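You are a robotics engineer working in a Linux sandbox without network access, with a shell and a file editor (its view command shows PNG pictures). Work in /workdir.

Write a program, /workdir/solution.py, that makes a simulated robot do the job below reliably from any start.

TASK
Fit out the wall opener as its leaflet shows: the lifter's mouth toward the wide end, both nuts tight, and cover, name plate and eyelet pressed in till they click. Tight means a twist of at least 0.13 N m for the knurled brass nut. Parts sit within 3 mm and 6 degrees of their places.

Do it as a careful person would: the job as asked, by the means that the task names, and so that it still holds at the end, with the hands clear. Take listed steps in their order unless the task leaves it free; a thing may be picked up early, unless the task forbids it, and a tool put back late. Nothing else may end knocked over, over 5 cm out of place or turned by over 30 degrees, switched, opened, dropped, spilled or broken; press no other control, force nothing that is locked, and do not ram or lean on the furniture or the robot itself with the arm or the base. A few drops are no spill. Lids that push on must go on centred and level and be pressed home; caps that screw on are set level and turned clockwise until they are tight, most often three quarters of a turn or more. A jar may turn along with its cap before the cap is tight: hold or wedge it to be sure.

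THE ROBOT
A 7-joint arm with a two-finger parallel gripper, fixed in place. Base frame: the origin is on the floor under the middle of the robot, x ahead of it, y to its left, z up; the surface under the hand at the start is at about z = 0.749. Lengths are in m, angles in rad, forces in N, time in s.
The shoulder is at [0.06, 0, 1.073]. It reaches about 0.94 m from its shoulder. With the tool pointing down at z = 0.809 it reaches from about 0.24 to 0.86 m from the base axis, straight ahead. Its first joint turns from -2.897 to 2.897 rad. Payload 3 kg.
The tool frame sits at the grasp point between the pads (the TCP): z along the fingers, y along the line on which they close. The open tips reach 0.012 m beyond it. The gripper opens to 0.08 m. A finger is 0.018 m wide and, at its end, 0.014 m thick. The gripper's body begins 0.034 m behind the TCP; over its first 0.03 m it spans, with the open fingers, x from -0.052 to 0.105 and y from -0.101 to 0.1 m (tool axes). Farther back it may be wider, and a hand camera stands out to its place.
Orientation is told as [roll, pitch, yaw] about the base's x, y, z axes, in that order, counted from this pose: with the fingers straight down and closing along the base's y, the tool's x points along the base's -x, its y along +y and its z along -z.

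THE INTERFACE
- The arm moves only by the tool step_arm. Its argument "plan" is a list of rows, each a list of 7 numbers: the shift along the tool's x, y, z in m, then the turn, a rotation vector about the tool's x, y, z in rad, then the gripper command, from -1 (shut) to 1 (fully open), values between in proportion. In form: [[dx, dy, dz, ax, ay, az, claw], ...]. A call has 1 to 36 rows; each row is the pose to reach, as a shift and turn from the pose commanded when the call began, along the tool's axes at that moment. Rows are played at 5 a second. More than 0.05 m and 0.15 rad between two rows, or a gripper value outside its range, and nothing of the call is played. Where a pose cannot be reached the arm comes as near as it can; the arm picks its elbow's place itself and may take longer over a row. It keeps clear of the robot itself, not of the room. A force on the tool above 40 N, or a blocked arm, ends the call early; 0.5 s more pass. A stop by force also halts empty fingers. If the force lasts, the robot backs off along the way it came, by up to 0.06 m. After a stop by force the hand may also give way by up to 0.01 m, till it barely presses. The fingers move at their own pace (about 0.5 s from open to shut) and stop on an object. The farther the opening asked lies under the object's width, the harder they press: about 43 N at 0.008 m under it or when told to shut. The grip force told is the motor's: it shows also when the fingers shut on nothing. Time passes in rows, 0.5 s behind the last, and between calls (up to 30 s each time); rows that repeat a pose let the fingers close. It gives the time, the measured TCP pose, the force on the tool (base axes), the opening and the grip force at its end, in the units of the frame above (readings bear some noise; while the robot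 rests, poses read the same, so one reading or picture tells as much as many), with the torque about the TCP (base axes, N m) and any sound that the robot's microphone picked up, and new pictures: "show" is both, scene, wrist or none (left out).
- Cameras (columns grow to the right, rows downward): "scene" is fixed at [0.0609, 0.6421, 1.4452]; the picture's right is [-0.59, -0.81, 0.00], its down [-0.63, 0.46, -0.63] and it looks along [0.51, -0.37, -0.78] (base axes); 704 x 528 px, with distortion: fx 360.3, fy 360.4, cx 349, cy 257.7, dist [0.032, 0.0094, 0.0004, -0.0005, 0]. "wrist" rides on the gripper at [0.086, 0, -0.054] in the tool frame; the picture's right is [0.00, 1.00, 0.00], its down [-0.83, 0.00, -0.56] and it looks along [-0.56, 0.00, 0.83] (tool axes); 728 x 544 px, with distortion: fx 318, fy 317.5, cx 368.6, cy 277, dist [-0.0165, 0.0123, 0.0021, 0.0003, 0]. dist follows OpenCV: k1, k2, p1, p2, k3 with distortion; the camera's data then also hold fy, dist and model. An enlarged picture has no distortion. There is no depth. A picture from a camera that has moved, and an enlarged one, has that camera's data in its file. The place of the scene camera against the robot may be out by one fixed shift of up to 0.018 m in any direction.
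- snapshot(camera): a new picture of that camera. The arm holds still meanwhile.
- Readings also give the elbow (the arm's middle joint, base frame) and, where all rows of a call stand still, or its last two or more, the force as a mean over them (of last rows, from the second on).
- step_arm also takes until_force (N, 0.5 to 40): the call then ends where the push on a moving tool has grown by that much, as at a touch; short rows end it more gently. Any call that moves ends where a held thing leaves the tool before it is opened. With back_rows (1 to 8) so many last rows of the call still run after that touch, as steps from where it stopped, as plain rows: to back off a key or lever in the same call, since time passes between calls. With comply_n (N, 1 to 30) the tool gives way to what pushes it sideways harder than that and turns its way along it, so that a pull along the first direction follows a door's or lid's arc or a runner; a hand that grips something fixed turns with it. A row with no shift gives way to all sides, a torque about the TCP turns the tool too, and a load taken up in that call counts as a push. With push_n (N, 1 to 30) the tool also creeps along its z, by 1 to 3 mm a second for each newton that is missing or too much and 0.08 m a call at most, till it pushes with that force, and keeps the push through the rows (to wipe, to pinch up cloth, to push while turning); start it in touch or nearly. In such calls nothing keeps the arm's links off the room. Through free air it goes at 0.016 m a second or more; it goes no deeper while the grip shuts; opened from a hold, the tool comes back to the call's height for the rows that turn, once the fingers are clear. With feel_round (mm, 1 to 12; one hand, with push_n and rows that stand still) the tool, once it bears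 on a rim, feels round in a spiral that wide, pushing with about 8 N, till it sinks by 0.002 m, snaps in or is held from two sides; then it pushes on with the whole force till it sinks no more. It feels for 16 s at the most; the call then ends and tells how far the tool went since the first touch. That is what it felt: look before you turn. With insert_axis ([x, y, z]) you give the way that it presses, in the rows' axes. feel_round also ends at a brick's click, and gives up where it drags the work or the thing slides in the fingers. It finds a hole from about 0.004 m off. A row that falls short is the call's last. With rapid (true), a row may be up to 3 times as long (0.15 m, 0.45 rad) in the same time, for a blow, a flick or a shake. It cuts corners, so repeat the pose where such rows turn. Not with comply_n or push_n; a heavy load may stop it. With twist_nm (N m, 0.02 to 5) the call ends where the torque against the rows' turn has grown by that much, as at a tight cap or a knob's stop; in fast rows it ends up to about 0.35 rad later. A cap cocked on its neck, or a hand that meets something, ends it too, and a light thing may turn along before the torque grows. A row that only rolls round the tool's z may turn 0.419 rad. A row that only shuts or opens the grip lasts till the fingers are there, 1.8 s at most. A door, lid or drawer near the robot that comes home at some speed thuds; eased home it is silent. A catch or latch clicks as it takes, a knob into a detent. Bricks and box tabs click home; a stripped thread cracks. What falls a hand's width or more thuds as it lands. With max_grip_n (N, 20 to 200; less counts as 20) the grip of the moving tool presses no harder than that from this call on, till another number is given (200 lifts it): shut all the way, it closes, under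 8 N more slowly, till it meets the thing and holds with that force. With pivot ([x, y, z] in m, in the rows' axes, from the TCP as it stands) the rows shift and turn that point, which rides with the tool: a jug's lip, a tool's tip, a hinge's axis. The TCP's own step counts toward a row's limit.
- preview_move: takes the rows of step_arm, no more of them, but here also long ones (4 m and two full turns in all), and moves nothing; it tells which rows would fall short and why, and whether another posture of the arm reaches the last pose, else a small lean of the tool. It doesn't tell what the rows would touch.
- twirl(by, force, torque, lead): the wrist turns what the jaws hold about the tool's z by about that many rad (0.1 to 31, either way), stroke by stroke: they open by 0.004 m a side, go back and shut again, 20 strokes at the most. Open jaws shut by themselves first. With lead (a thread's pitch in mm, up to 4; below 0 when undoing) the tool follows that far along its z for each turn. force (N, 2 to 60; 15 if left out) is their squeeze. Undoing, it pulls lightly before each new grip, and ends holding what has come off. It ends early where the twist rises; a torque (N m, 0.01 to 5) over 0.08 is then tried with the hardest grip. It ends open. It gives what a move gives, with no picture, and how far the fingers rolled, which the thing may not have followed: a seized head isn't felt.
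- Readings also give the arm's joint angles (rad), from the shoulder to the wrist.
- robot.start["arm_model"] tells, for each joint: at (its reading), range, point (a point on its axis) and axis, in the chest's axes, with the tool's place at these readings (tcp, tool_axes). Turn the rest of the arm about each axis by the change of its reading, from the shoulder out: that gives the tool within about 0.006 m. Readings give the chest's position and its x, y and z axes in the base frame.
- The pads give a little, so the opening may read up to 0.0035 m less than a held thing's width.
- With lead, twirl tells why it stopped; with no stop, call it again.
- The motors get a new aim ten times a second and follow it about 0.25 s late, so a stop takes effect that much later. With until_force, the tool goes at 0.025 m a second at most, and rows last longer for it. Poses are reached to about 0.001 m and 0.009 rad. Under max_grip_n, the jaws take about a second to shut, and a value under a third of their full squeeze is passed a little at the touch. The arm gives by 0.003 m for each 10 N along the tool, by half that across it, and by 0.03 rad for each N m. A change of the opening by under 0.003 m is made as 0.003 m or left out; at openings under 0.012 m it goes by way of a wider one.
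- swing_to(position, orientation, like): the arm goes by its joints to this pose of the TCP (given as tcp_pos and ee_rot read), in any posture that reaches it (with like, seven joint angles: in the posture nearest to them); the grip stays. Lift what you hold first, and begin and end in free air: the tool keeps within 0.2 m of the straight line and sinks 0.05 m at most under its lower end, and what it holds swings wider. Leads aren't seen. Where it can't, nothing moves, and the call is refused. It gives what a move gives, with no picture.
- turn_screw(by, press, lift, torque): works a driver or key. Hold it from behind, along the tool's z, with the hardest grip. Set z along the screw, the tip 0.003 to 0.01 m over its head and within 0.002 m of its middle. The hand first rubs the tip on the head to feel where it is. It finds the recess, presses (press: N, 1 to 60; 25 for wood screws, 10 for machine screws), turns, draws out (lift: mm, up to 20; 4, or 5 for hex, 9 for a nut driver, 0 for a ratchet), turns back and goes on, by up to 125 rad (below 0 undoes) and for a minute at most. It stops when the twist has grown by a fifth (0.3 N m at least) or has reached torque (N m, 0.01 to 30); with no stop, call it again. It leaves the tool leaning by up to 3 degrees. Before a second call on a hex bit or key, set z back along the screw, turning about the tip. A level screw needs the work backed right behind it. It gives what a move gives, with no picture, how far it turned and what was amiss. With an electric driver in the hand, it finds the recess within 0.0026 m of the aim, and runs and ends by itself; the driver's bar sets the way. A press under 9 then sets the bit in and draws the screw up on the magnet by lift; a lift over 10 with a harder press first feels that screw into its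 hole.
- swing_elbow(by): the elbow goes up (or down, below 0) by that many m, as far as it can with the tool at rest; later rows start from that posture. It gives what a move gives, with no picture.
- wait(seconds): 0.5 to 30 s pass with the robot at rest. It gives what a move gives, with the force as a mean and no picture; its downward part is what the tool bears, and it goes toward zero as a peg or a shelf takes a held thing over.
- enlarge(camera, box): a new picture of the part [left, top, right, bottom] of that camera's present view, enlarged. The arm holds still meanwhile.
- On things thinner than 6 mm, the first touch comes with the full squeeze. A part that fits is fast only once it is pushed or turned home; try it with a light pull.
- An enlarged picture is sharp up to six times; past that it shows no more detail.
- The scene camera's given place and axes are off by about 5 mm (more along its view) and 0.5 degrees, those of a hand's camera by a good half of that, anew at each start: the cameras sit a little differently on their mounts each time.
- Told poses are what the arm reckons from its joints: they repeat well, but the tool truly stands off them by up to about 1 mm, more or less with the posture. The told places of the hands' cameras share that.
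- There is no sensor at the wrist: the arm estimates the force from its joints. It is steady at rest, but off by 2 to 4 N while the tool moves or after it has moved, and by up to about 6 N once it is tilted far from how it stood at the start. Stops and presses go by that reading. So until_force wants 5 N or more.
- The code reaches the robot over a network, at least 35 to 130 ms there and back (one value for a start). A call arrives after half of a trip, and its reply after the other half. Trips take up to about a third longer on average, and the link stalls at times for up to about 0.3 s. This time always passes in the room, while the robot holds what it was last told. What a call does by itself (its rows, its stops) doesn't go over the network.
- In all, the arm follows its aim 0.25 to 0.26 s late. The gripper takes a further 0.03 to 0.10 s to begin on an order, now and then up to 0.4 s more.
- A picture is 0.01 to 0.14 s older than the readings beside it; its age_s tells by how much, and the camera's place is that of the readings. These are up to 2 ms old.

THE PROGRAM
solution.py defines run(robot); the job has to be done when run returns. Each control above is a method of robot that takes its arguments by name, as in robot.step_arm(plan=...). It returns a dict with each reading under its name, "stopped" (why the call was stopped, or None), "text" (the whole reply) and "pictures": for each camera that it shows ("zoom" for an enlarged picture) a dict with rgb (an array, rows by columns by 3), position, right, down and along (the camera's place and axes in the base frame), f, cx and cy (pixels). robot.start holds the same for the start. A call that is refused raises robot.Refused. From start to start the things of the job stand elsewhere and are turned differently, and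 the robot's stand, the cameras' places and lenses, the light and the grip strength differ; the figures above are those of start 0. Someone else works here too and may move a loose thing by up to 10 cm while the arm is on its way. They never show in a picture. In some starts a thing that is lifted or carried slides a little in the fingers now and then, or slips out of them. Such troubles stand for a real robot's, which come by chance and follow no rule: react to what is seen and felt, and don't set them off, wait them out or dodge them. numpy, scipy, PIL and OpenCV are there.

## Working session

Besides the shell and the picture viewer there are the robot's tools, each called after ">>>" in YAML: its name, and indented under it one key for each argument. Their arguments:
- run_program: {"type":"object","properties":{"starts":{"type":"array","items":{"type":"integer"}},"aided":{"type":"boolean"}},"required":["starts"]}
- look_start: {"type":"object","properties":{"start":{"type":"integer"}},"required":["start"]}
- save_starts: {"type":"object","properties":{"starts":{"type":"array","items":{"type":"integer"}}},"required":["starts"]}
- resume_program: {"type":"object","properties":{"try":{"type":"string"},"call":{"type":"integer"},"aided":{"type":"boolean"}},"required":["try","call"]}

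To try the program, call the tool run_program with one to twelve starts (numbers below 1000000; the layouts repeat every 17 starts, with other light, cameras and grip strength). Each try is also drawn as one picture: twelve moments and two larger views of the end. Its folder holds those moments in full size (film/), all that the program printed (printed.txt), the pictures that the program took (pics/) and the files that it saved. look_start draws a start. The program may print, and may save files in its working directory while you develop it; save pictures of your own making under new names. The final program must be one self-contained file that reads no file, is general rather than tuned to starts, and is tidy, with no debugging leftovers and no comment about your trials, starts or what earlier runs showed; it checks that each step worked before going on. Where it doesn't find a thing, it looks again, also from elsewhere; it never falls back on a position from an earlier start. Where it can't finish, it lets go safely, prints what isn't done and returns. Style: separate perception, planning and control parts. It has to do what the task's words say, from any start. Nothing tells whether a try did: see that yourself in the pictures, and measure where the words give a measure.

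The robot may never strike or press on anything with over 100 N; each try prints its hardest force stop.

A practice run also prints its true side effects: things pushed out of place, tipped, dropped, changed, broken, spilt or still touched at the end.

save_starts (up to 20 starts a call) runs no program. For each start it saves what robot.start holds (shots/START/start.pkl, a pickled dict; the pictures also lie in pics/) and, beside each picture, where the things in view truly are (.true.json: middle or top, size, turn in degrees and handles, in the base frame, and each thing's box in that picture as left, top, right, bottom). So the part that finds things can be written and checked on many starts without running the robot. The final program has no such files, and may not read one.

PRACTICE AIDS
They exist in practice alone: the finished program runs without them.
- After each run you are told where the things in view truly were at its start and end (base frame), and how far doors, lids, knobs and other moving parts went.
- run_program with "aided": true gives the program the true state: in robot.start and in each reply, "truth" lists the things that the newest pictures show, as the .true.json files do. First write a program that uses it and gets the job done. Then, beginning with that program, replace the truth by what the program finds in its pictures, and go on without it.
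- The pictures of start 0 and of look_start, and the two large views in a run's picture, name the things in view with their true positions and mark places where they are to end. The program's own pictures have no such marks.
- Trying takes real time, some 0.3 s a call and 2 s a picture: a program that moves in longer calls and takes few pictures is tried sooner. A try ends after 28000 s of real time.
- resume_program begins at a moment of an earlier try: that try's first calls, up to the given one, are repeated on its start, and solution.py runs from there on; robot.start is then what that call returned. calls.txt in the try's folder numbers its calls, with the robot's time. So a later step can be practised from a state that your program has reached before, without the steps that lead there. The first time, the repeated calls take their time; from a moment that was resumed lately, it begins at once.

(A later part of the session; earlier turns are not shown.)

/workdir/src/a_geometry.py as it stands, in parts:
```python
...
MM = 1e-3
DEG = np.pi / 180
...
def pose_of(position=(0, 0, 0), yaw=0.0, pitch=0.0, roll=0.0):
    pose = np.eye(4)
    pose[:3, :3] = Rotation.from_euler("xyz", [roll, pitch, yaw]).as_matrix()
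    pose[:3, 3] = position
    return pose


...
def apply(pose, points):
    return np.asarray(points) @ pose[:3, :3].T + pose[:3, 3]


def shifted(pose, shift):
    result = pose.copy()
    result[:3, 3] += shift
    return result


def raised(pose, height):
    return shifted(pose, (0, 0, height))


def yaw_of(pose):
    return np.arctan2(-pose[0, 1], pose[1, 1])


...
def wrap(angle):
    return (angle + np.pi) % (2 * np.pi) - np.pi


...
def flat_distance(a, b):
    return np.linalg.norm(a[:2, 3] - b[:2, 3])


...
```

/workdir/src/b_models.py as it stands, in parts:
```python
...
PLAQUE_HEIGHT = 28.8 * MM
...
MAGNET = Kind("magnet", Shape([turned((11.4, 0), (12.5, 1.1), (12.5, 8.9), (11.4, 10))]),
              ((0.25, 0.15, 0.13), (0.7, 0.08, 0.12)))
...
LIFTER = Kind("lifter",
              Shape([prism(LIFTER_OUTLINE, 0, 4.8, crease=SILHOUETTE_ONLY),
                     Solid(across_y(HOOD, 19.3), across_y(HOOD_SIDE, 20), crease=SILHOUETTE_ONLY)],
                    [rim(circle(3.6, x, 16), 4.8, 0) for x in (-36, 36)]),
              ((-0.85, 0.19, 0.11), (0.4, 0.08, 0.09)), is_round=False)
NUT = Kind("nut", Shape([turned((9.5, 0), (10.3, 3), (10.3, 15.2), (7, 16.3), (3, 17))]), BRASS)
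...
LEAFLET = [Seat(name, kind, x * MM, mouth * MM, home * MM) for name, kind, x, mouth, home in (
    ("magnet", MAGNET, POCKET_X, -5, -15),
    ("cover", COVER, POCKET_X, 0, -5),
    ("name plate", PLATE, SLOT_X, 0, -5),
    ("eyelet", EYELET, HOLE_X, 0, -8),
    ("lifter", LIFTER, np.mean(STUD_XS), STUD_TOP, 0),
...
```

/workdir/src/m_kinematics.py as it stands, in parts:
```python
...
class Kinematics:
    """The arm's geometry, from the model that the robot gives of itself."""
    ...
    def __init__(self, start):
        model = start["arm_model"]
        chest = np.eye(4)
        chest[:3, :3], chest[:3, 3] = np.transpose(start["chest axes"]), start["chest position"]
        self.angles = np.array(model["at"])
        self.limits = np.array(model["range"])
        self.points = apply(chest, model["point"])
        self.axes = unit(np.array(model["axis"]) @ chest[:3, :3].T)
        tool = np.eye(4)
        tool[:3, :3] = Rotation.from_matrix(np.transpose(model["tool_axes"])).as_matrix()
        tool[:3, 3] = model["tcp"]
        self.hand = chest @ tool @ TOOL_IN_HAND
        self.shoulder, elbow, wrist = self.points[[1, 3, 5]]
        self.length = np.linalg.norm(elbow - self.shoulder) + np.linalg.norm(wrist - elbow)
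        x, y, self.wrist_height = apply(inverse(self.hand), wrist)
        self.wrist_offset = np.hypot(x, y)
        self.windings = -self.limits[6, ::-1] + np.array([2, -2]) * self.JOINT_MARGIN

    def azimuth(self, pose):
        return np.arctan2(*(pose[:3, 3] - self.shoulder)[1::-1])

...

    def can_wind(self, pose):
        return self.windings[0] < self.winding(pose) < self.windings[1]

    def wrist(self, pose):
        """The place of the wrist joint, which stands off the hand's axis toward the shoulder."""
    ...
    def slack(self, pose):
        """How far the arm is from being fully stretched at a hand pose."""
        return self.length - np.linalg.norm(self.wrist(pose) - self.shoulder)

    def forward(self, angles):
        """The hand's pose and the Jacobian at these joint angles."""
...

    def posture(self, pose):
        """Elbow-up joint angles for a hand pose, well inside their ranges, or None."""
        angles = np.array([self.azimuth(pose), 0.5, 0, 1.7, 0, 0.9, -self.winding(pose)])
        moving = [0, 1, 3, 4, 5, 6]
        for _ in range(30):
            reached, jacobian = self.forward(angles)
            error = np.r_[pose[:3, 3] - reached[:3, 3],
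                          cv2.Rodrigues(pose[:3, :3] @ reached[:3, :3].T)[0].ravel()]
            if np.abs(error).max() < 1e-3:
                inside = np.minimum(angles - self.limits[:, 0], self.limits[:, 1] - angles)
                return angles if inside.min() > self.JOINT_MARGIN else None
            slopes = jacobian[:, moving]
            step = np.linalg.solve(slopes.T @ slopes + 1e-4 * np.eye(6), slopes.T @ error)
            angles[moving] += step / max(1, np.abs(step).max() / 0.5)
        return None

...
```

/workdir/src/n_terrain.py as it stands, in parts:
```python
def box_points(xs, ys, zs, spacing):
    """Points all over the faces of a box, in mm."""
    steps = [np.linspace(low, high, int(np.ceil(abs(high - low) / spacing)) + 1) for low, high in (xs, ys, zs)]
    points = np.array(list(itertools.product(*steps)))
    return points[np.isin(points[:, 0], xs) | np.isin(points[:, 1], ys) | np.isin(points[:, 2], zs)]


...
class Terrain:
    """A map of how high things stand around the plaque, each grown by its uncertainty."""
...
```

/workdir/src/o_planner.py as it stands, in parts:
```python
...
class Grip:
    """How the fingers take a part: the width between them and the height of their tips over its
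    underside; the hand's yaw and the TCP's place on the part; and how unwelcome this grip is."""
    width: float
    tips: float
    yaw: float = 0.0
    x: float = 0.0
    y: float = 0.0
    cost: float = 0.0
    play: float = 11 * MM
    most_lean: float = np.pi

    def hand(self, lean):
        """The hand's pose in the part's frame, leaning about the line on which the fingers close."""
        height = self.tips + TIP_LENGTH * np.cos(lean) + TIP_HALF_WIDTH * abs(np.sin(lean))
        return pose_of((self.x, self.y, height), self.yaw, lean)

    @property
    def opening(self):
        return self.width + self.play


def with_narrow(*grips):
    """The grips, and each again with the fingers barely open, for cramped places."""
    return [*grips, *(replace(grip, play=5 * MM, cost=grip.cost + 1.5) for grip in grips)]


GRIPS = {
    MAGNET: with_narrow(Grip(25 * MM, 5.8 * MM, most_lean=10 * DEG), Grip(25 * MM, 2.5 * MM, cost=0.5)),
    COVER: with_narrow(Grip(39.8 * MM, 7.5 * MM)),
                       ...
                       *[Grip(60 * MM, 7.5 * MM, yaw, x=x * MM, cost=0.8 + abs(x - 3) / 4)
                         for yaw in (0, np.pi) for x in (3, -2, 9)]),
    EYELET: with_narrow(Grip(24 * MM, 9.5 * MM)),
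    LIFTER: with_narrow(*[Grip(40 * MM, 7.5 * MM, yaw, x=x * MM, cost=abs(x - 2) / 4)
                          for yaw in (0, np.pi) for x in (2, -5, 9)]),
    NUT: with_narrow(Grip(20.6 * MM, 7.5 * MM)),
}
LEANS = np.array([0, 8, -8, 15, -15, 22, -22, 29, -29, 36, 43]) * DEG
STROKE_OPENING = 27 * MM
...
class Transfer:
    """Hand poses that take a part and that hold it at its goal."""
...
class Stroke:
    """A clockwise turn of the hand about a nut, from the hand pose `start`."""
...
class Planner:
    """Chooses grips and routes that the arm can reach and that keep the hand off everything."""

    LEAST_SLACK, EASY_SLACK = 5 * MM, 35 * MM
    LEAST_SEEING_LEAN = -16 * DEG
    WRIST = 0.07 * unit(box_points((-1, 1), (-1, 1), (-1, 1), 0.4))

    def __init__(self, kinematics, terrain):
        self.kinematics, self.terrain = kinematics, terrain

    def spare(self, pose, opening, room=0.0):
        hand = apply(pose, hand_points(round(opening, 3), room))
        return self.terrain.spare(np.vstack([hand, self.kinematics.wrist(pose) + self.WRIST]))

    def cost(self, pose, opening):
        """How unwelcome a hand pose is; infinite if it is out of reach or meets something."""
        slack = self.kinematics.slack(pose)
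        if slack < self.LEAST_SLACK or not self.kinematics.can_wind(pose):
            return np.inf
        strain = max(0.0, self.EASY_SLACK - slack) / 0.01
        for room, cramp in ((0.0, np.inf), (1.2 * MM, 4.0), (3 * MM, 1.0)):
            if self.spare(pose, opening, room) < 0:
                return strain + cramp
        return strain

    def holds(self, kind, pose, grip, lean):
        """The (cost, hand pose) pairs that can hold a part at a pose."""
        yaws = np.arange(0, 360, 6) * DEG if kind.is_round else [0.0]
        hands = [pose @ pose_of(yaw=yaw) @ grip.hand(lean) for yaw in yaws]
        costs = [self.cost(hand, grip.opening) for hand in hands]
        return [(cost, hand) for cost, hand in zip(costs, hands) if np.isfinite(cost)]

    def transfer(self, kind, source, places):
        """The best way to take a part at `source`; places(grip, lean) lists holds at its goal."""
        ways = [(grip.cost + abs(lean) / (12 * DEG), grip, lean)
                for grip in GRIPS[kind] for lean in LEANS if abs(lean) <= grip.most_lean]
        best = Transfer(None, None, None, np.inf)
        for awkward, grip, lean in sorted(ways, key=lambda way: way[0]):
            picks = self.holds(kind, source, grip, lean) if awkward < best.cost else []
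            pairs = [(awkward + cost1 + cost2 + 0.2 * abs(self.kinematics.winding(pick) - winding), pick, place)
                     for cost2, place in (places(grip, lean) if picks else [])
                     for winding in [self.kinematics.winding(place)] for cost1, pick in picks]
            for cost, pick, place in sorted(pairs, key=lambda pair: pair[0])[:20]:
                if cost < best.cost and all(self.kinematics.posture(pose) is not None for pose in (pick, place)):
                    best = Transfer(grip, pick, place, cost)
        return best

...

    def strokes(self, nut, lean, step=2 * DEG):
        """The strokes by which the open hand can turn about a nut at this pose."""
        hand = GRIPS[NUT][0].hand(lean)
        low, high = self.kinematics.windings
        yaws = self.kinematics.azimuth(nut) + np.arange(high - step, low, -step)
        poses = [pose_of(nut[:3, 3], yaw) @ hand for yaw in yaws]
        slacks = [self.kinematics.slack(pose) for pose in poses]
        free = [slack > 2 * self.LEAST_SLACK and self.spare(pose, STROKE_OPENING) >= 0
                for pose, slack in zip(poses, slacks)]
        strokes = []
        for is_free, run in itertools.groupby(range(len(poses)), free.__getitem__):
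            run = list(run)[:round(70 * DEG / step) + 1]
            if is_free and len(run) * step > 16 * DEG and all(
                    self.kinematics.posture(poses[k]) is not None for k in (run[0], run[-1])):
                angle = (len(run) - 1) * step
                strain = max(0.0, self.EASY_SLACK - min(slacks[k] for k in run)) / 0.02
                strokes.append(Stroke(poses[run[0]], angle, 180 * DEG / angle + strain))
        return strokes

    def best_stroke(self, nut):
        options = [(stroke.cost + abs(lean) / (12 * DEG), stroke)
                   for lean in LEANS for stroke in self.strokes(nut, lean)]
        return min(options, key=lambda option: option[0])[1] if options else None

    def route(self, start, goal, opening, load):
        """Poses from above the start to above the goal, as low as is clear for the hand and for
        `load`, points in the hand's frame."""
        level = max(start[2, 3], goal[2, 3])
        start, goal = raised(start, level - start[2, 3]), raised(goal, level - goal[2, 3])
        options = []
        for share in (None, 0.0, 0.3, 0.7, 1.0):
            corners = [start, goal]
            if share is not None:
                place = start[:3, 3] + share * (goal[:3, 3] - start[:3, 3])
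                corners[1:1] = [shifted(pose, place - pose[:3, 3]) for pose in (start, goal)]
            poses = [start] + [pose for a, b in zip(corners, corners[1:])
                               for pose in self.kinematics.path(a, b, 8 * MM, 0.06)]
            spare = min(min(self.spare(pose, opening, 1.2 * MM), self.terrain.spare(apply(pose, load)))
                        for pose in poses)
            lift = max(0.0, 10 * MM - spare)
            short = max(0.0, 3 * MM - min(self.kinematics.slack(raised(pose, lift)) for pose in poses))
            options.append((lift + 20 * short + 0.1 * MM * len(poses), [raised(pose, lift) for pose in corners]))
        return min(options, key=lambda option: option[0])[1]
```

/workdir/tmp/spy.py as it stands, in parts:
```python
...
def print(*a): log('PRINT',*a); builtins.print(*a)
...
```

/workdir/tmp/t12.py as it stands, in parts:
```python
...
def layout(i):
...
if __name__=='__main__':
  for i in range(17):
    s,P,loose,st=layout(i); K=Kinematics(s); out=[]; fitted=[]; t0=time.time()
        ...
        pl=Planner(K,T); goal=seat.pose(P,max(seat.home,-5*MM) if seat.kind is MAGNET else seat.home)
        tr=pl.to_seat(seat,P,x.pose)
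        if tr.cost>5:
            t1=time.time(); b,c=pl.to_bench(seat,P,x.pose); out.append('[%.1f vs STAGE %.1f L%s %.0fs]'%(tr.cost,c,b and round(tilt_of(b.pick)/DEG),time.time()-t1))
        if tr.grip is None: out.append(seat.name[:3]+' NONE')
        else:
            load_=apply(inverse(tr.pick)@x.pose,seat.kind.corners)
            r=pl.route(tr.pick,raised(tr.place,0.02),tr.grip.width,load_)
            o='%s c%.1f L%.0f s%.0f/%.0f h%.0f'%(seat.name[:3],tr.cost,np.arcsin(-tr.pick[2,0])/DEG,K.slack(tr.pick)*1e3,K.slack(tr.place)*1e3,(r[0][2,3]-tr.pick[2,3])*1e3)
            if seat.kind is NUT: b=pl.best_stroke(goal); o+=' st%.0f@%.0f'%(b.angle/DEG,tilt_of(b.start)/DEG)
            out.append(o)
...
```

```bash
cd /workdir; python - <<'E'
s=open('src/m_kinematics.py').read()
i=s.index('    def posture(')
s=s[:i]+'''    def solve(self, pose, angles, fixed):
        """Joint angles for a hand pose, from a guess in which one joint stays as it is, or None."""
        angles, moving = np.array(angles, float), np.arange(7) != fixed
        for _ in range(30):
            reached, jacobian = self.forward(angles)
            error = np.r_[pose[:3, 3] - reached[:3, 3],
                          cv2.Rodrigues(pose[:3, :3] @ reached[:3, :3].T)[0].ravel()]
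            if np.abs(error).max() < 1e-3:
                return angles
            slopes = jacobian[:, moving]
            step = np.linalg.solve(slopes.T @ slopes + 1e-4 * np.eye(6), slopes.T @ error)
            angles[moving] += step / max(1, np.abs(step).max() / 0.5)
        return None

    def posture(self, pose, swivel=False):
        """Elbow-up joint angles for a hand pose, well inside their ranges, or None. With `swivel`
        the elbow may lean aside where the last joint alone cannot turn the hand far enough."""
        low, high = (self.limits + [self.JOINT_MARGIN, -self.JOINT_MARGIN]).T
        angles = self.solve(pose, [self.azimuth(pose), 0.5, 0, 1.7, 0, 0.9, -self.winding(pose)], 2)
        if angles is not None:
            angles[6] = (low[6] + high[6]) / 2 + wrap(angles[6] - (low[6] + high[6]) / 2)
            if swivel and not low[6] < angles[6] < high[6]:
                angles[6] = np.clip(angles[6], low[6], high[6])
                angles = self.solve(pose, angles, 6)
        return angles if angles is not None and (low <= angles).all() and (angles <= high).all() else None

    def turn(self, start, last_joint, goal):
        """The change of yaw from start to goal, the way round that the last joint allows."""
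        turn = wrap(yaw_of(goal) - yaw_of(start))
        if abs(turn) < 0.3:
            return turn
        posture = self.posture(goal, swivel=True)
        wound = last_joint - (-self.winding(goal) if posture is None else posture[6])
        return turn + 2 * np.pi * round((wound + self.azimuth(goal) - self.azimuth(start) - turn) / (2 * np.pi))


def path(start, goal, turn, step, turn_step=0.13):
    """Poses on the straight way to the goal, with the yaw changing by `turn` on the way."""
    yaw = yaw_of(start)
    lean = pose_of(yaw=-yaw)[:3, :3] @ start[:3, :3]
    change = Rotation.from_matrix(lean.T @ pose_of(yaw=-yaw - turn)[:3, :3] @ goal[:3, :3]).as_rotvec()
    shift = goal[:3, 3] - start[:3, 3]
    count = int(np.ceil(max(1, np.linalg.norm(shift) / step, (abs(turn) + np.linalg.norm(change)) / turn_step)))
    poses = []
    for share in np.arange(1, count + 1) / count:
        pose = pose_of(start[:3, 3] + share * shift, yaw + share * turn)
        pose[:3, :3] = pose[:3, :3] @ lean @ Rotation.from_rotvec(share * change).as_matrix()
        poses.append(pose)
    return poses
'''
s=s.replace('''    def can_wind(self, pose):
        return self.windings[0] < self.winding(pose) < self.windings[1]

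''','')
s=s.replace("        self.windings = -self.limits[6, ::-1] + np.array([2, -2]) * self.JOINT_MARGIN\n","")
open('src/m_kinematics.py','w').write(s)

s=open('src/o_planner.py').read()
s=s.replace('''    underside; the hand's yaw and the TCP's place on the part; and how unwelcome this grip is."""''',
'''    underside; the hand's yaw and the TCP's place on the part; how unwelcome this grip is; how much
    wider the fingers open; and the range of leans in which it is fit to seat the part."""''')
s=s.replace("    most_lean: float = np.pi\n","    leans: tuple = (-16 * DEG, 45 * DEG)\n")
s=s.replace('''GRIPS = {
    MAGNET: with_narrow(Grip(25 * MM, 5.8 * MM, most_lean=10 * DEG), Grip(25 * MM, 2.5 * MM, cost=0.5)),''','''def askew(grip):
    """The grip with the hand turned off square: good enough to bring a far part nearer."""
    return [replace(grip, yaw=grip.yaw + flip + skew * DEG, play=grip.play + 0.7 * abs(skew) * MM,
                    cost=2 + abs(skew) / 6, leans=NO_SEATING)
            for flip in (0, np.pi) for skew in (-10, 10, -20, 20)]


NO_SEATING = (np.inf, -np.inf)
GRIPS = {
    MAGNET: with_narrow(Grip(25 * MM, 5.8 * MM, leans=(-10 * DEG, 10 * DEG)),
                        Grip(25 * MM, 2.5 * MM, cost=-0.1, leans=NO_SEATING)),''')
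s=s.replace("for x in (3, -2, 9)]),","for x in (3, -2, 9)])\n    + askew(Grip(26 * MM, 4 * MM, np.pi / 2)),")
s=s.replace("for x in (2, -5, 9)]),","for x in (2, -5, 9)])\n    + askew(Grip(40 * MM, 7.5 * MM, x=2 * MM)),")
s=s.replace("    LEAST_SEEING_LEAN = -16 * DEG\n","")
s=s.replace(" or not self.kinematics.can_wind(pose)","")
i=s.index('    def transfer('); j=s.index('    def strokes(')
s=s[:i]+'''    def holder(self, kind, pose):
        """A function of grip and lean that lists the holds of a part at a pose."""
        return functools.cache(functools.partial(self.holds, kind, pose))

    def seater(self, seat, plaque):
        """A function of grip and lean that lists the holds from which a part can be seated."""
        goal = seat.pose(plaque, seat.mouth if seat.kind is MAGNET else seat.home)
        strokes = functools.cache(functools.partial(self.strokes, goal))

        @functools.cache
        def places(grip, lean):
            if not grip.leans[0] <= lean <= grip.leans[1]:
                return []
            if seat.kind is NUT:
                return [(stroke.cost, stroke.start) for stroke in strokes(lean)]
            return self.holds(seat.kind, goal, grip, lean)

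        return places

    def transfer(self, kind, picks, places):
        """The best grip and lean with a hold among the picks and one among the places."""
        winding, posture = self.kinematics.winding, self.kinematics.posture
        ways = [(grip.cost + abs(lean) / (12 * DEG), grip, lean) for grip in GRIPS[kind] for lean in LEANS]
        best = Transfer(None, None, None, np.inf)
        for awkward, grip, lean in sorted(ways, key=lambda way: way[0]):
            if awkward >= best.cost or not picks(grip, lean):
                continue
            options = [(cost + self.strain(pick), pick) for cost, pick in
                       sorted(picks(grip, lean), key=lambda hold: hold[0] + 0.1 * abs(winding(hold[1]) - 1))[:12]]
            cost1, pick = min(options, key=lambda option: option[0])
            ranked = sorted(((awkward + cost1 + cost2 + 0.2 * abs(winding(pick) - winding(place)), place)
                             for cost2, place in places(grip, lean)), key=lambda option: option[0])
            for cost, place in ranked:
                if cost < best.cost and posture(place) is not None:
                    best = Transfer(grip, pick, place, cost)
        return best

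    def strain(self, pose):
        """What it costs the arm to take up a hand pose: more with the elbow aside."""
        if self.kinematics.posture(pose) is not None:
            return 0.0
        return np.inf if self.kinematics.posture(pose, swivel=True) is None else 1.5

    def free_spots(self, kind, plaque, near, count):
        """Poses on the bench in front of the jig where a part fits, at the nearest few places."""
        ground = box_points((-1, 1), (-1, 1), (0, 0), 0.1)
        ground = ground[np.linalg.norm(ground, axis=1) <= 1] * (np.abs(kind.corners).max(0) + 14 * MM)
        places = [plaque @ pose_of((x, y, -PLAQUE_HEIGHT)) for x in np.arange(-0.12, 0.11, 0.03)
                  for y in (-0.135, -0.17, -0.205)]
        yaws = [0.0] if kind.is_round else np.arange(0, 360, 45) * DEG
        free = [[place @ pose_of(yaw=yaw) for yaw in yaws
                 if self.terrain.spare(apply(place @ pose_of(yaw=yaw), ground)) > -MM]
                for place in sorted(places, key=lambda place: flat_distance(place, near))]
        return sum([poses for poses in free if poses][:count], [])

    def next_transfer(self, seat, plaque, source):
        """How to take a part to its seat or, where that is far harder, to a spot for a new grip.
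        Tells whether the transfer ends at the seat; it has no grip if there is no way at all."""
        kind = seat.kind
        picks, seatings = self.holder(kind, source), self.seater(seat, plaque)
        best = direct = self.transfer(kind, picks, seatings)
        least = direct.cost - self.REGRIP_COST
        for spot in self.free_spots(kind, plaque, source, 4) if least > 0 else []:
            there = self.holder(kind, spot)
            onward = self.transfer(kind, there, seatings).cost
            if onward < least:
                first = self.transfer(kind, picks, there)
                if first.cost + onward < least:
                    best, least = first, first.cost + onward - 0.3
        return best, best is direct

'''+s[j:]
s=s.replace("    WRIST = 0.07","    REGRIP_COST = 2.5\n    WRIST = 0.07")
s=s.replace('''        low, high = self.kinematics.windings
        yaws = self.kinematics.azimuth(nut) + np.arange(high - step, low, -step)''','''        low, high = self.kinematics.limits[6]
        yaws = self.kinematics.azimuth(nut) - np.arange(low + 0.2, high - 0.2, step)''')
s=s.replace("180 * DEG / angle + strain","max(0.0, 180 * DEG / angle - 3) + strain")
i=s.index('    def route(')
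s=s[:i]+'''    def route(self, start, goal, turn, opening, load):
        """Poses from above the start to above the goal, as low as is clear for the hand and for
        `load`, points in the hand's frame."""
        level = max(start[2, 3], goal[2, 3])
        start, goal = raised(start, level - start[2, 3]), raised(goal, level - goal[2, 3])
        ways = [[(start, goal, turn)]]
        for share in (0.0, 0.3, 0.7, 1.0):
            place = start[:3, 3] + share * (goal[:3, 3] - start[:3, 3])
            before, after = (shifted(pose, place - pose[:3, 3]) for pose in (start, goal))
            ways.append([(start, before, 0.0), (before, after, turn), (after, goal, 0.0)])
        options = []
        for legs in ways:
            poses = [start] + [pose for leg in legs for pose in path(*leg, 8 * MM, 0.06)]
            spare = min(min(self.spare(pose, opening, 1.2 * MM), self.terrain.spare(apply(pose, load)))
                        for pose in poses)
            lift = max(0.0, 10 * MM - spare)
            short = max(0.0, 3 * MM - min(self.kinematics.slack(raised(pose, lift)) for pose in poses))
            rows = [start] + [pose for leg in legs for pose in [*path(*leg, 0.025), leg[1]]]
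            options.append((lift + 20 * short + 0.1 * MM * len(poses), [raised(pose, lift) for pose in rows]))
        return min(options, key=lambda option: option[0])[1]
'''
open('src/o_planner.py','w').write(s)

s=open('tmp/t12.py').read()
i=s.index("        tr=pl.to_seat"); j=s.index("        if tr.grip is None")
s=s[:i]+"        tr,direct=pl.next_transfer(seat,P,x.pose)\n"+s[j:]
s=s.replace("pl.route(tr.pick,raised(tr.place,0.02),","pl.route(tr.pick,raised(tr.place,0.02),K.turn(tr.pick,K.posture(tr.pick,True)[6],tr.place),")
s=s.replace("            if seat.kind is NUT: b=","            if not direct: o='STAGE '+o\n            if K.posture(tr.pick) is None: o+=' SW'+str(K.posture(tr.pick,True).round(1))\n            if seat.kind is NUT: b=")
open('tmp/t12.py','w').write(s)
E
cd tmp; python t12.py
```

```text
0 4s mag c0.0 L-0 s325/178 h44 | cov c0.0 L-0 s395/179 h46 | nam c5.8 L-0 s217/226 h50 | eye c0.0 L-0 s212/58 h41 | lif c0.3 L-0 s70/120 h49 | fir c0.1 L-0 s317/145 h55 st64@0 | sec c0.1 L-0 s257/93 h54 st70@0
1 5s mag c1.8 L8 s24/235 h53 | cov c4.7 L43 s459/273 h92 | nam c1.0 L-0 s357/243 h44 | eye c0.0 L-0 s329/96 h41 | lif c1.8 L15 s197/186 h53 | fir c0.0 L-0 s436/179 h55 st62@0 | sec c2.7 L-15 s363/128 h62 st70@0
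2 2s mag c0.0 L-0 s345/178 h44 | cov c0.0 L-0 s396/179 h44 | nam c1.3 L-0 s295/215 h44 | eye c0.0 L-0 s233/58 h41 | lif c1.2 L-8 s106/139 h53 | fir c0.1 L-0 s240/145 h55 st64@0 | sec c0.1 L-0 s176/93 h55 st70@0
3 7s mag c3.2 L-8 s263/94 h44 SW[ 0.8  0.6 -0.2  2.2 -0.   0.4  2. ] | cov c0.0 L-0 s169/101 h44 | nam c1.1 L-0 s268/133 h44 | eye c1.4 L-15 s109/36 h41 | lif c0.8 L-8 s51/65 h49 | fir c0.1 L-0 s118/71 h55 st62@0 | sec c0.8 L-0 s328/24 h58 st70@0
4 3s mag c0.8 L-8 s209/36 h44 | cov c0.8 L-8 s167/35 h44 | nam c2.2 L8 s242/34 h44 | eye c1.2 L-8 s42/32 h41 | lif c2.3 L-0 s165/14 h49 | fir c1.2 L-0 s170/16 h55 st60@0 | sec c1.8 L-0 s130/12 h62 st70@0
5 2s mag c0.0 L-0 s318/145 h44 | cov c0.0 L-0 s363/145 h44 | nam c0.8 L-0 s109/184 h50 | eye c0.7 L-8 s240/36 h41 | lif c0.0 L-0 s223/84 h53 | fir c0.1 L-0 s280/110 h55 st62@0 | sec c0.4 L-0 s295/55 h62 st70@0
6 7s STAGE mag c2.9 L-22 s222/152 h20 | cov c0.0 L-0 s195/101 h44 | nam c0.8 L-0 s306/133 h44 | eye c1.4 L-15 s109/36 h41 | lif c0.2 L-0 s168/49 h49 | fir c0.1 L-0 s225/71 h55 st62@0 | sec c1.2 L-0 s329/24 h61 st70@0
7 10s mag c0.9 L-8 s32/101 h44 | cov c0.0 L-0 s247/75 h44 | nam c0.9 L-0 s178/115 h44 | eye c3.2 L36 s93/36 h41 | lif c1.1 L-8 s107/33 h49 | fir c0.1 L-0 s221/39 h55 st62@0 | sec c3.0 L-15 s260/10 h61 st64@15
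8 20s mag c0.0 L-0 s196/39 h44 | cov c0.0 L-0 s272/39 h44 | nam c5.2 L36 s186/143 h44 | eye c6.2 L36 s39/6 h41 | lif c3.4 L-15 s156/14 h53 | fir c5.7 L-15 s8/20 h62 st52@8 | sec NONE
9 3s mag c0.0 L-0 s96/178 h47 | cov c0.0 L-0 s346/179 h44 | nam c0.9 L-0 s360/215 h44 | eye c0.0 L-0 s160/58 h41 | lif c0.1 L-0 s208/120 h49 | fir c0.1 L-0 s285/145 h55 st64@0 | STAGE sec c2.8 L-22 s358/273 h20 st70@0
10 9s STAGE mag c2.4 L-15 s323/232 h20 | cov c0.0 L-0 s271/109 h44 | nam c1.0 L-0 s131/146 h49 | eye c1.6 L-15 s239/34 h41 | lif c1.0 L-8 s34/69 h49 | fir c0.0 L-0 s150/75 h55 st64@0 | sec c4.8 L-15 s253/23 h62 SW[ 0.6  0.5  0.1  2.2 -0.4  0.6 -3.5] st70@0
11 2s mag c2.2 L-8 s261/75 h44 SW[ 0.4  0.5  0.2  2.2 -0.4  0.5 -3.5] | cov c0.0 L-0 s302/101 h44 | nam c1.3 L-0 s202/133 h44 | eye c2.4 L29 s37/64 h41 | lif c0.4 L-0 s70/49 h53 | fir c0.1 L-0 s260/71 h55 st62@0 | sec c0.6 L-0 s94/24 h55 st70@0
12 2s mag c0.0 L-0 s175/38 h44 | cov c0.0 L-0 s112/38 h44 | nam c2.4 L-15 s298/42 h50 | eye c0.0 L-0 s204/119 h41 | lif c0.3 L-0 s259/84 h49 | fir c0.3 L-0 s141/68 h54 st62@0 | sec c0.3 L-0 s179/102 h54 st70@0
13 2s mag c0.0 L-0 s229/108 h44 | cov c0.0 L-0 s322/109 h44 | nam c1.4 L-0 s184/144 h44 | eye c1.6 L15 s92/34 h41 | lif NONE | fir c0.1 L-0 s137/75 h55 st64@0 | sec c0.7 L-0 s212/23 h55 st70@0
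14 3s mag c0.0 L-0 s300/179 h44 | STAGE cov c6.0 L-29 s297/246 h20 SW[ 0.5  0.5  0.2  2.3 -0.9  0.8 -3.5] | nam c1.2 L-0 s221/214 h44 | eye c1.6 L-15 s382/37 h41 | lif c0.5 L-0 s184/121 h53 | fir c0.1 L-0 s142/145 h62 st64@0 | sec c0.0 L-0 s364/94 h60 st70@0
15 8s mag c0.7 L-8 s119/35 h53 | cov c0.7 L-8 s128/48 h44 | nam c2.5 L-15 s260/33 h44 | eye c0.0 L-0 s214/89 h41 | lif c0.5 L-0 s316/61 h53 | fir c0.3 L-0 s170/48 h55 st62@0 | sec c0.3 L-0 s256/76 h54 st70@0
16 5s mag c0.0 L-0 s92/109 h44 | cov c0.0 L-0 s308/109 h44 | nam c1.3 L-0 s173/146 h44 | eye c1.5 L15 s36/34 h41 | lif c1.8 L8 s95/30 h53 | STAGE fir c3.4 L29 s36/132 h28 st64@0 | sec c1.0 L-0 s277/23 h62 st70@0
```

```bash
cd /workdir/tmp; cat > t15.py <<'E'
from t12 import *
s,P,loose,st=layout(8); K=Kinematics(s)
T=Terrain(P,st,[(f.kind.shape,f.pose(P,f.home),1*MM) for f in LEAFLET[:6]]); pl=Planner(K,T)
goal=LEAFLET[6].pose(P,LEAFLET[6].home)
for l in sorted(LEANS):
    print(round(l/DEG),[(round(yaw_of(k.start)/DEG),round(k.angle/DEG),round(k.cost,1)) for k in pl.strokes(goal,l)])
for l in (22,29,36,43):
    h=GRIPS[NUT][0].hand(l*DEG)
    print(l,[(y,round(K.slack(pose_of(goal[:3,3],y*DEG)@h)*1e3),round(pl.spare(pose_of(goal[:3,3],y*DEG)@h,STROKE_OPENING)*1e3),int(K.posture(pose_of(goal[:3,3],y*DEG)@h) is not None)) for y in range(-140,-50,10)])
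s,P,loose,st=layout(13); K=Kinematics(s); x=[x for x in loose if x.kind is LIFTER][0]
T=Terrain(P,st,[(o.kind.shape,o.pose,2*MM) for o in loose if o.kind is NUT]); pl=Planner(K,T)
print(len(pl.free_spots(LIFTER,P,x.pose,4)))
for g in GRIPS[LIFTER][12:]: print(round(g.yaw/DEG),[(round(l/DEG),round(K.slack(x.pose@g.hand(l))*1e3),round(pl.spare(x.pose@g.hand(l),g.opening)*1e3)) for l in sorted(LEANS) if K.slack(x.pose@g.hand(l))>0])
E
python t15.py
```

```text
-29 [(92, 56, np.float64(1.4))]
-22 [(76, 36, np.float64(3.2))]
-15 []
-8 []
0 []
8 []
15 []
22 []
29 []
36 []
43 []
22 [(-140, 17, 0, 1), (-130, 17, 8, 1), (-120, 16, 8, 1), (-110, 13, 8, 0), (-100, 8, 8, 0), (-90, 1, 8, 0), (-80, -7, 8, 0), (-70, -18, 8, 0), (-60, -29, 8, 0)]
29 [(-140, 31, 2, 1), (-130, 32, 8, 1), (-120, 30, 8, 0), (-110, 26, 8, 0), (-100, 21, 8, 0), (-90, 12, 8, 0), (-80, 2, 8, 1), (-70, -11, 8, 0), (-60, -26, 8, 0)]
36 [(-140, 41, 4, 1), (-130, 42, 7, 1), (-120, 40, 8, 0), (-110, 37, 8, 0), (-100, 31, 8, 0), (-90, 21, 8, 1), (-80, 9, 8, 1), (-70, -6, 8, 0), (-60, -24, 8, 0)]
43 [(-140, 47, 4, 1), (-130, 48, 5, 1), (-120, 47, 8, 0), (-110, 44, 1, 1), (-100, 38, 1, 1), (-90, 28, 1, 1), (-80, 14, 1, 1), (-70, -3, 1, 0), (-60, -23, 8, 0)]
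12
-10 []
10 [(-29, 3, -11)]
-20 []
20 [(-29, 13, -11), (-22, 2, -11)]
170 []
190 [(29, 3, -11), (36, 11, -11), (43, 16, -11)]
160 []
200 [(22, 2, -11), (29, 13, -11), (36, 21, -11), (43, 28, -11)]
```

```bash
cd /workdir; python - <<'E'
s=open('src/o_planner.py').read()
i=s.index('def askew'); j=s.index('NO_SEATING = ')
s=s[:i]+s[j:]
s=s.replace("\n    + askew(Grip(26 * MM, 4 * MM, np.pi / 2)),",",")
s=s.replace("for x in (2, -5, 9)])\n    + askew(Grip(40 * MM, 7.5 * MM, x=2 * MM)),",'''for x in (2, -5, 9)],
                        *[Grip(26 * MM, 7 * MM, yaw, y=y * MM, cost=3 + abs(y) / 9, leans=NO_SEATING)
                          for yaw in (-np.pi / 2, np.pi / 2) for y in (0, -8, 8)]),''')
i=s.index('        strokes = []\n'); j=s.index('    def best_stroke')
s=s[:i]+'''        def cramped(k):
            posture = self.kinematics.posture(poses[k])
            return posture is None or abs(posture[6] + self.kinematics.winding(poses[k])) > np.pi / 2

        strokes = []
        for run in [list(run) for is_free, run in itertools.groupby(range(len(poses)), free.__getitem__) if is_free]:
            for _ in range(2):
                run = list(itertools.dropwhile(cramped, run))[::-1]
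            run = run[:round(70 * DEG / step) + 1]
            if len(run) * step > 16 * DEG:
                angle = (len(run) - 1) * step
                strain = max(0.0, self.EASY_SLACK - min(slacks[k] for k in run)) / 0.02
                strokes.append(Stroke(poses[run[0]], angle, max(0.0, 180 * DEG / angle - 3) + strain))
        return strokes

'''+s[j:]
s=s.replace("zip(poses, slacks)]\n        def cramped","zip(poses, slacks)]\n\n        def cramped")
open('src/o_planner.py','w').write(s)
E
cd tmp; sed -i 's/for i in range(17):/for i in (map(int,sys.argv[1:]) if sys.argv[1:] else range(17)):/' t12.py; python t12.py 7 8 13
```

```text
7 9s mag c0.9 L-8 s32/101 h44 | cov c0.0 L-0 s247/75 h44 | nam c0.9 L-0 s178/115 h44 | eye c3.2 L36 s93/36 h41 | lif c1.1 L-8 s107/33 h49 | fir c0.1 L-0 s221/39 h55 st62@0 | sec c3.0 L-15 s260/10 h61 st64@15
8 21s mag c0.0 L-0 s196/39 h44 | cov c0.0 L-0 s272/39 h44 | nam c5.2 L36 s186/143 h44 | eye c6.2 L36 s39/6 h41 | lif c3.4 L-15 s156/14 h53 | fir c5.7 L-15 s8/20 h62 st52@8 | sec c7.6 L29 s169/30 h55 st56@29
13 4s mag c0.0 L-0 s229/108 h44 | cov c0.0 L-0 s322/109 h44 | nam c1.4 L-0 s184/144 h44 | eye c1.6 L15 s92/34 h41 | STAGE lif c7.8 L36 s30/102 h28 | fir c0.1 L-0 s137/75 h55 st64@0 | sec c0.7 L-0 s212/23 h55 st70@0
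```

```bash
cd /workdir/runs; sed -n '/^def run/,$p' 009_start0/solution.py | head -70; grep -n -i -B3 -A12 'snap' 009_start0/log.txt | cut -c1-210 | sed -n 18,62p
```

```text
def run(robot):
    a=Arm(robot); K=a.kin
    P=pose_of((0.53,0.46,0.768),-np.pi/2)
    T=robot.start['truth']; T=T['things'] if isinstance(T,dict) else T
    def tr(name): log([t for t in a.truth if name in t['name']])
    def pick(name,yaw,tip,gap,off=(0,0),k=0):
        t=[t for t in T if t['name']==name][k]; c=t['centre']
        O=pose_of((c[0],c[1],0.74),t['yaw']*DEG)
        G=pose_of(apply(O,(*off,tip*MM+0.012)),yaw)
        log('PICK',name); a.claw=gap/0.04-1
        a.move(raised(G,0.07)); a.move(raised(G,0.02)); a.settle(raised(G,0.02),1); a.zoom(name+' pre',[c[0],c[1],0.745],0.04)
        a.move(raised(a.aim,-0.02),0.005,until_force=10); a.grip(0,max_grip_n=30)
        held=inverse(G)@O
        a.move(raised(a.aim,0.07)); a.zoom(name+' held',apply(a.pose,(0,0,-0.012)),0.04)
        return held
    def place(name,x,held,bottom,deep,yaw=None,half=0.04):
        G=P@pose_of((x*MM,0,bottom*MM))@inverse(held)
        if yaw is not None: G=pose_of(G[:3,3],yaw)
        a.move(raised(G,0.05)); a.move(G); a.settle(G,2); a.zoom(name+' over',apply(a.pose,(0,0,-0.012)),half)
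        a.move(raised(a.aim,-deep*MM),0.001,tag='insert',until_force=7)
    try:
        a.swing(pose_of((0.35,0.35,0.9),0.5))
        h=pick('green name plate',65*DEG,7,0.034,(0,-0.01)); place('plate',108,h,3,12)
        for i in range(4): a.move(raised(a.aim,-0.002),tag='press')
        a.grip(0.04); a.move(raised(a.aim,0.06)); a.zoom('plate in',apply(P,(0.108,0,0)),0.04); tr('plate')
        h=pick('brass hanging eyelet',0.3,9,0.036); place('eyelet',-117.1,h,3,15,0.3)
        for i in range(4): a.move(raised(a.aim,-0.002),tag='press')
        a.grip(0.04); a.move(raised(a.aim,0.06)); a.zoom('eyelet in',apply(P,(-0.117,0,0)),0.04); tr('eyelet')
        h=pick('hooded iron lifter',31*DEG,7,0.06); place('lifter',-36,h,17,20,half=0.05)
        a.grip(0.055); a.move(raised(a.aim,0.06)); a.zoom('lifter in',apply(P,(-0.036,0,0)),0.05); tr('lifter')
        h=pick('knurled brass nut',1.5,7,0.034,k=1); place('nut',0,h,17,10,yaw=120*DEG)
        a.zoom('nut on',apply(a.pose,(0,0,-0.012)),0.03); tr('nut')
    finally: a.save()
38-37 press 46.1 [0.5301, 0.5773, 0.7893] err [-0.  0.  2.  2.  0.  0.] F [-1.77, -2.04, 3.25] [-0.01, -0.11, -0.1] 0.0217 24.3   
39-38 press 47.2 [0.5303, 0.5774, 0.7893] err [ 0.2  0.   4.   2.  -2.   0. ] F [-2.46, -3.33, 6.95] [0.0, -0.09, -0.11] 0.0217 24.2   
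40-39 press 48.5 [0.5306, 0.5778, 0.789] err [ 0.6  0.3  5.7  3.  -4.   0. ] F [-2.98, -4.48, 10.56] [0.06, -0.08, -0.09] 0.0217 24.1   
41:40 press 49.6 [0.5297, 0.5766, 0.7817] err [-0.6 -0.5  0.4 -2.  -1.   2. ] F [-0.31, 0.5, 2.28] [-0.07, -0.14, 0.01] 0.0217 24.4   {'heard': 'snap'}
42-41 grip 51.0 [0.5302, 0.577, 0.7814] err [ 0.  -0.3  0.1 -0.  -4.   1. ] F [-0.41, 1.21, 1.57] [-0.05, -0.16, -0.06] 0.0397 0.1   
43-42 mv 52.4 [0.5302, 0.5772, 0.8418] err [ 0.1 -0.1  0.5  1.  -4.   1. ] F [-0.24, 0.35, -0.07] [-0.02, 0.02, 0.0] 0.0397 0.1 [ 0.9  0.9  0.   1.3 -0.   0.9  0.6]  
44-[{'name': 'brass hanging eyelet', 'centre': [0.531, 0.576, 0.769], 'size': [0.024, 0.024, 0.016], 'yaw': 86.0, 'tilt': 0, 'foot_top_z': [0.761, 0.777]}]
45-PICK hooded iron lifter
46-44 mv 54.6 [0.341, 0.6734, 0.8283] err [-1.2  0.  -0.7 -4.  -5.   2.9] F [0.6, 0.94, -1.85] [0.21, -0.05, -0.06] 0.0597 0.1 [ 1.1  0.9  0.1  1.4 -0.1  0.9  0.7]  
47-45 mv 56.0 [0.3417, 0.6735, 0.7783] err [-0.5 -0.3 -0.7 -4.  -5.   2.9] F [0.97, 0.34, -1.41] [0.13, 0.26, -0.03] 0.0597 0.1 [ 1.1  1.   0.1  1.4 -0.1  0.8  0.7]  
48-46 settle 56.9 [0.3423, 0.6741, 0.7795] err [-0.2 -0.3 -0.2  1.  -7.   6.9] F [0.3, 1.8, 0.4] [-0.16, 0.14, -0.14] 0.0597 0.0   
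49-   left [-0.3  0.1 -0.5 -5.   2.  -4. ]
50-48 mv 59.0 [0.3426, 0.6742, 0.7594] err [ 0.1 -0.4 -0.3 -1.  -7.   6.9] F [-0.55, 0.09, 0.12] [-0.06, -0.03, -0.15] 0.0597 0.0 [ 1.1  1.   0.1  1.4 -0.1  0.8  0.7]  
51-49 grip 60.7 [0.3426, 0.6742, 0.7594] err [ 0.1 -0.4 -0.3 -1.  -7.   6.9] F [-0.67, -0.1, -0.35] [-0.07, 0.03, -0.14] 0.0397 25.5   
52-50 mv 62.1 [0.3416, 0.6736, 0.8292] err [-1.1 -0.4 -0.5  1.  -7.   6.9] F [-0.11, 0.92, -1.36] [-0.03, 0.04, -0.01] 0.0397 26.1 [ 1.1  0.9  0.1  1.4 -0.1  0.9  0.7]  
53-52 mv 64.7 [0.5298, 0.4953, 0.8536] err [-0.7  0.2 -0.4 -5.   0.  -1.8] F [0.99, 1.11, -1.5] [0.06, 0.01, -0.01] 0.0397 26.1 [ 0.6  0.7  0.3  1.7 -0.2  0.8 -0.6]  
```

```bash
cd /workdir/runs; sed -n 10,24p 009_start0/log.txt | cut -c1-250; sed -n 33,37p 009_start0/log.txt | cut -c1-250; grep -h insert 008_start0/log.txt 009_start0/log.txt | cut -c1-420
```

```text
8 mv 11.2 [0.4077, 0.4703, 0.829] err [ 0.1  0.5 -0.  -0.   2.   3.1] F [0.23, 0.62, -0.42] [0.01, -0.16, -0.02] 0.0252 25.8 [ 0.8  0.5  0.1  2.1 -0.1  0.6 -0.1]  
10 mv 14.1 [0.5198, 0.3518, 0.8396] err [-0.2 -0.2 -0.4  2.  -0.  -2. ] F [-0.17, 0.23, -0.44] [-0.03, -0.04, -0.18] 0.0252 25.6 [ 0.8  0.4 -0.1  2.1  0.1  0.6  0.6]  
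11 mv 15.4 [0.5195, 0.3517, 0.7899] err [-0.5 -0.3 -0.1  2.  -0.  -2. ] F [0.14, 0.19, -0.62] [0.13, -0.04, -0.07] 0.0252 25.5 [ 0.8  0.6 -0.1  2.1  0.1  0.5  0.6]  
12 settle 16.4 [0.5201, 0.3526, 0.7899] err [-0.4  0.3 -0.2  4.  -0.  -4. ] F [0.0, -0.6, -1.1] [0.14, 0.0, -0.04] 0.0252 25.9   
13 settle 17.4 [0.5203, 0.3511, 0.79] err [-0.1 -0.6 -0.2  6.  -0.  -6. ] F [0.1, 0.1, -1.0] [0.08, 0.07, 0.03] 0.0252 25.8   
   left [-0.3  0.9 -0.  -2.   0.   2. ]
15 insert 20.0 [0.5212, 0.3518, 0.7855] err [ 0.8  0.1  7.3  0.  -2.   1. ] F [-0.4, 0.4, 1.0] [0.1, 0.16, 0.04] 0.0252 25.6  stopped in row 10: the force on the tool changed by as much as was asked; the commanded pose now lies on the row's line, as 
16 press 21.1 [0.521, 0.3514, 0.7853] err [-0.2 -0.4  1.8  2.  -1.  -0. ] F [0.28, 0.77, 3.69] [0.12, 0.15, 0.02] 0.0252 25.2   
17 press 22.3 [0.5211, 0.3518, 0.785] err [-0.1 -0.   3.5  3.  -5.  -0. ] F [-1.39, -0.84, 7.72] [0.17, 0.02, 0.04] 0.0252 25.4   
18 press 23.5 [0.521, 0.3521, 0.7847] err [-0.2  0.3  5.2  4.  -5.  -1. ] F [-3.12, -1.33, 11.76] [0.14, 0.03, -0.01] 0.0252 25.6   
19 press 24.7 [0.5206, 0.3518, 0.7833] err [-0.6 -0.   5.8  3.  -5.  -1. ] F [-5.26, -2.28, 13.06] [0.07, 0.03, 0.03] 0.0252 25.4   {'heard': 'snap'}
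20 grip 26.5 [0.5208, 0.3524, 0.7835] err [-0.4  0.6  6.   3.  -5.  -1. ] F [0.07, -0.27, -0.69] [0.22, 0.13, 0.07] 0.0403 0.0   
21 mv 27.9 [0.5206, 0.3513, 0.8367] err [-0.6 -0.5 -0.8  2.   5.  -2. ] F [-0.14, -0.28, -0.06] [0.16, -0.07, -0.07] 0.0403 0.0 [ 0.8  0.5 -0.1  2.1  0.1  0.6  0.6]  
[{'name': 'green name plate', 'centre': [0.53, 0.352, 0.771], 'size': [0.026, 0.06, 0.014], 'yaw': -90.0, 'tilt': 0, 'foot_top_z': [0.764, 0.778]}]
PICK brass hanging eyelet
32 mv 40.9 [0.5294, 0.5769, 0.7915] err [-0.6 -0.  -0.5  2.   4.   2. ] F [1.24, 0.41, -0.87] [0.2, 0.16, -0.15] 0.022 26.1 [ 0.9  1.   0.   1.3 -0.   0.9  0.6]  
33 settle 41.8 [0.53, 0.5772, 0.7922] err [-0.6  0.1 -0.3 -2.   2.  -5. ] F [0.4, 1.0, -0.1] [-0.07, -0.01, -0.03] 0.022 26.8   
34 settle 42.8 [0.5301, 0.5771, 0.7922] err [-0.5  0.1 -0.1  2.   6.  -3. ] F [0.5, 0.8, 0.0] [-0.04, -0.05, -0.03] 0.022 26.0   
   left [-0.1  0.  -0.2 -4.  -4.  -2. ]
36 insert 44.9 [0.5301, 0.5773, 0.7893] err [-0.4  0.3 12.   0.   6.  -3. ] F [-0.6, -0.7, -0.4] [0.0, -0.12, -0.1] 0.0217 24.5  stopped in row 7: the force on the tool changed by as much as was asked; the commanded pose now lies on the row's line, a
16 insert 21.0 [0.5298, 0.4081, 0.7812] err [-0.4  0.2  2.  -2.   2.   0. ] F [-2.4, -0.6, 4.02] [0.02, -0.01, 0.1] 0.0223 24.9   
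33 insert 44.0 [0.5298, 0.4083, 0.7828] err [-0.1  0.3  2.8 -0.  -1.   0. ] F [-1.36, -0.95, 7.71] [-0.07, 0.11, 0.0] 0.0377 25.6  stopped in row 13: the force on the tool changed by as much as was asked; the commanded pose now lies on the row's line, as far along as the tool got {'heard': 'snap', 'stopped in row 13': "the force on the tool changed by as much as was asked; the commanded pose now lies on the row's lin
15 insert 20.0 [0.5212, 0.3518, 0.7855] err [ 0.8  0.1  7.3  0.  -2.   1. ] F [-0.4, 0.4, 1.0] [0.1, 0.16, 0.04] 0.0252 25.6  stopped in row 10: the force on the tool changed by as much as was asked; the commanded pose now lies on the row's line, as far along as the tool got {'stopped in row 10': "the force on the tool changed by as much as was asked; the commanded pose now lies on the row's line, as far along as the
36 insert 44.9 [0.5301, 0.5773, 0.7893] err [-0.4  0.3 12.   0.   6.  -3. ] F [-0.6, -0.7, -0.4] [0.0, -0.12, -0.1] 0.0217 24.5  stopped in row 7: the force on the tool changed by as much as was asked; the commanded pose now lies on the row's line, as far along as the tool got {'stopped in row 7': "the force on the tool changed by as much as was asked; the commanded pose now lies on the row's line, as far along as th
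57 insert 73.0 [0.5304, 0.4964, 0.7886] err [-0.1 -0.6  4.4 -5.  -3.   1.6] F [1.0, 0.3, 0.8] [0.06, -0.06, 0.13] 0.0397 25.7  stopped in row 22: the force on the tool changed by as much as was asked; the commanded pose now lies on the row's line, as far along as the tool got {'stopped in row 22': "the force on the tool changed by as much as was asked; the commanded pose now lies on the row's line, as far along as th
72 insert 90.6 [0.5306, 0.4599, 0.8004] err [-0.4 -0.5  6.4 -0.  -0.   1.6] F [-0.5, -0.9, 0.6] [0.14, -0.14, 0.02] 0.0194 24.7  stopped in row 6: the force on the tool changed by as much as was asked; the commanded pose now lies on the row's line, as far along as the tool got {'stopped in row 6': "the force on the tool changed by as much as was asked; the commanded pose now lies on the row's line, as far along as th
```

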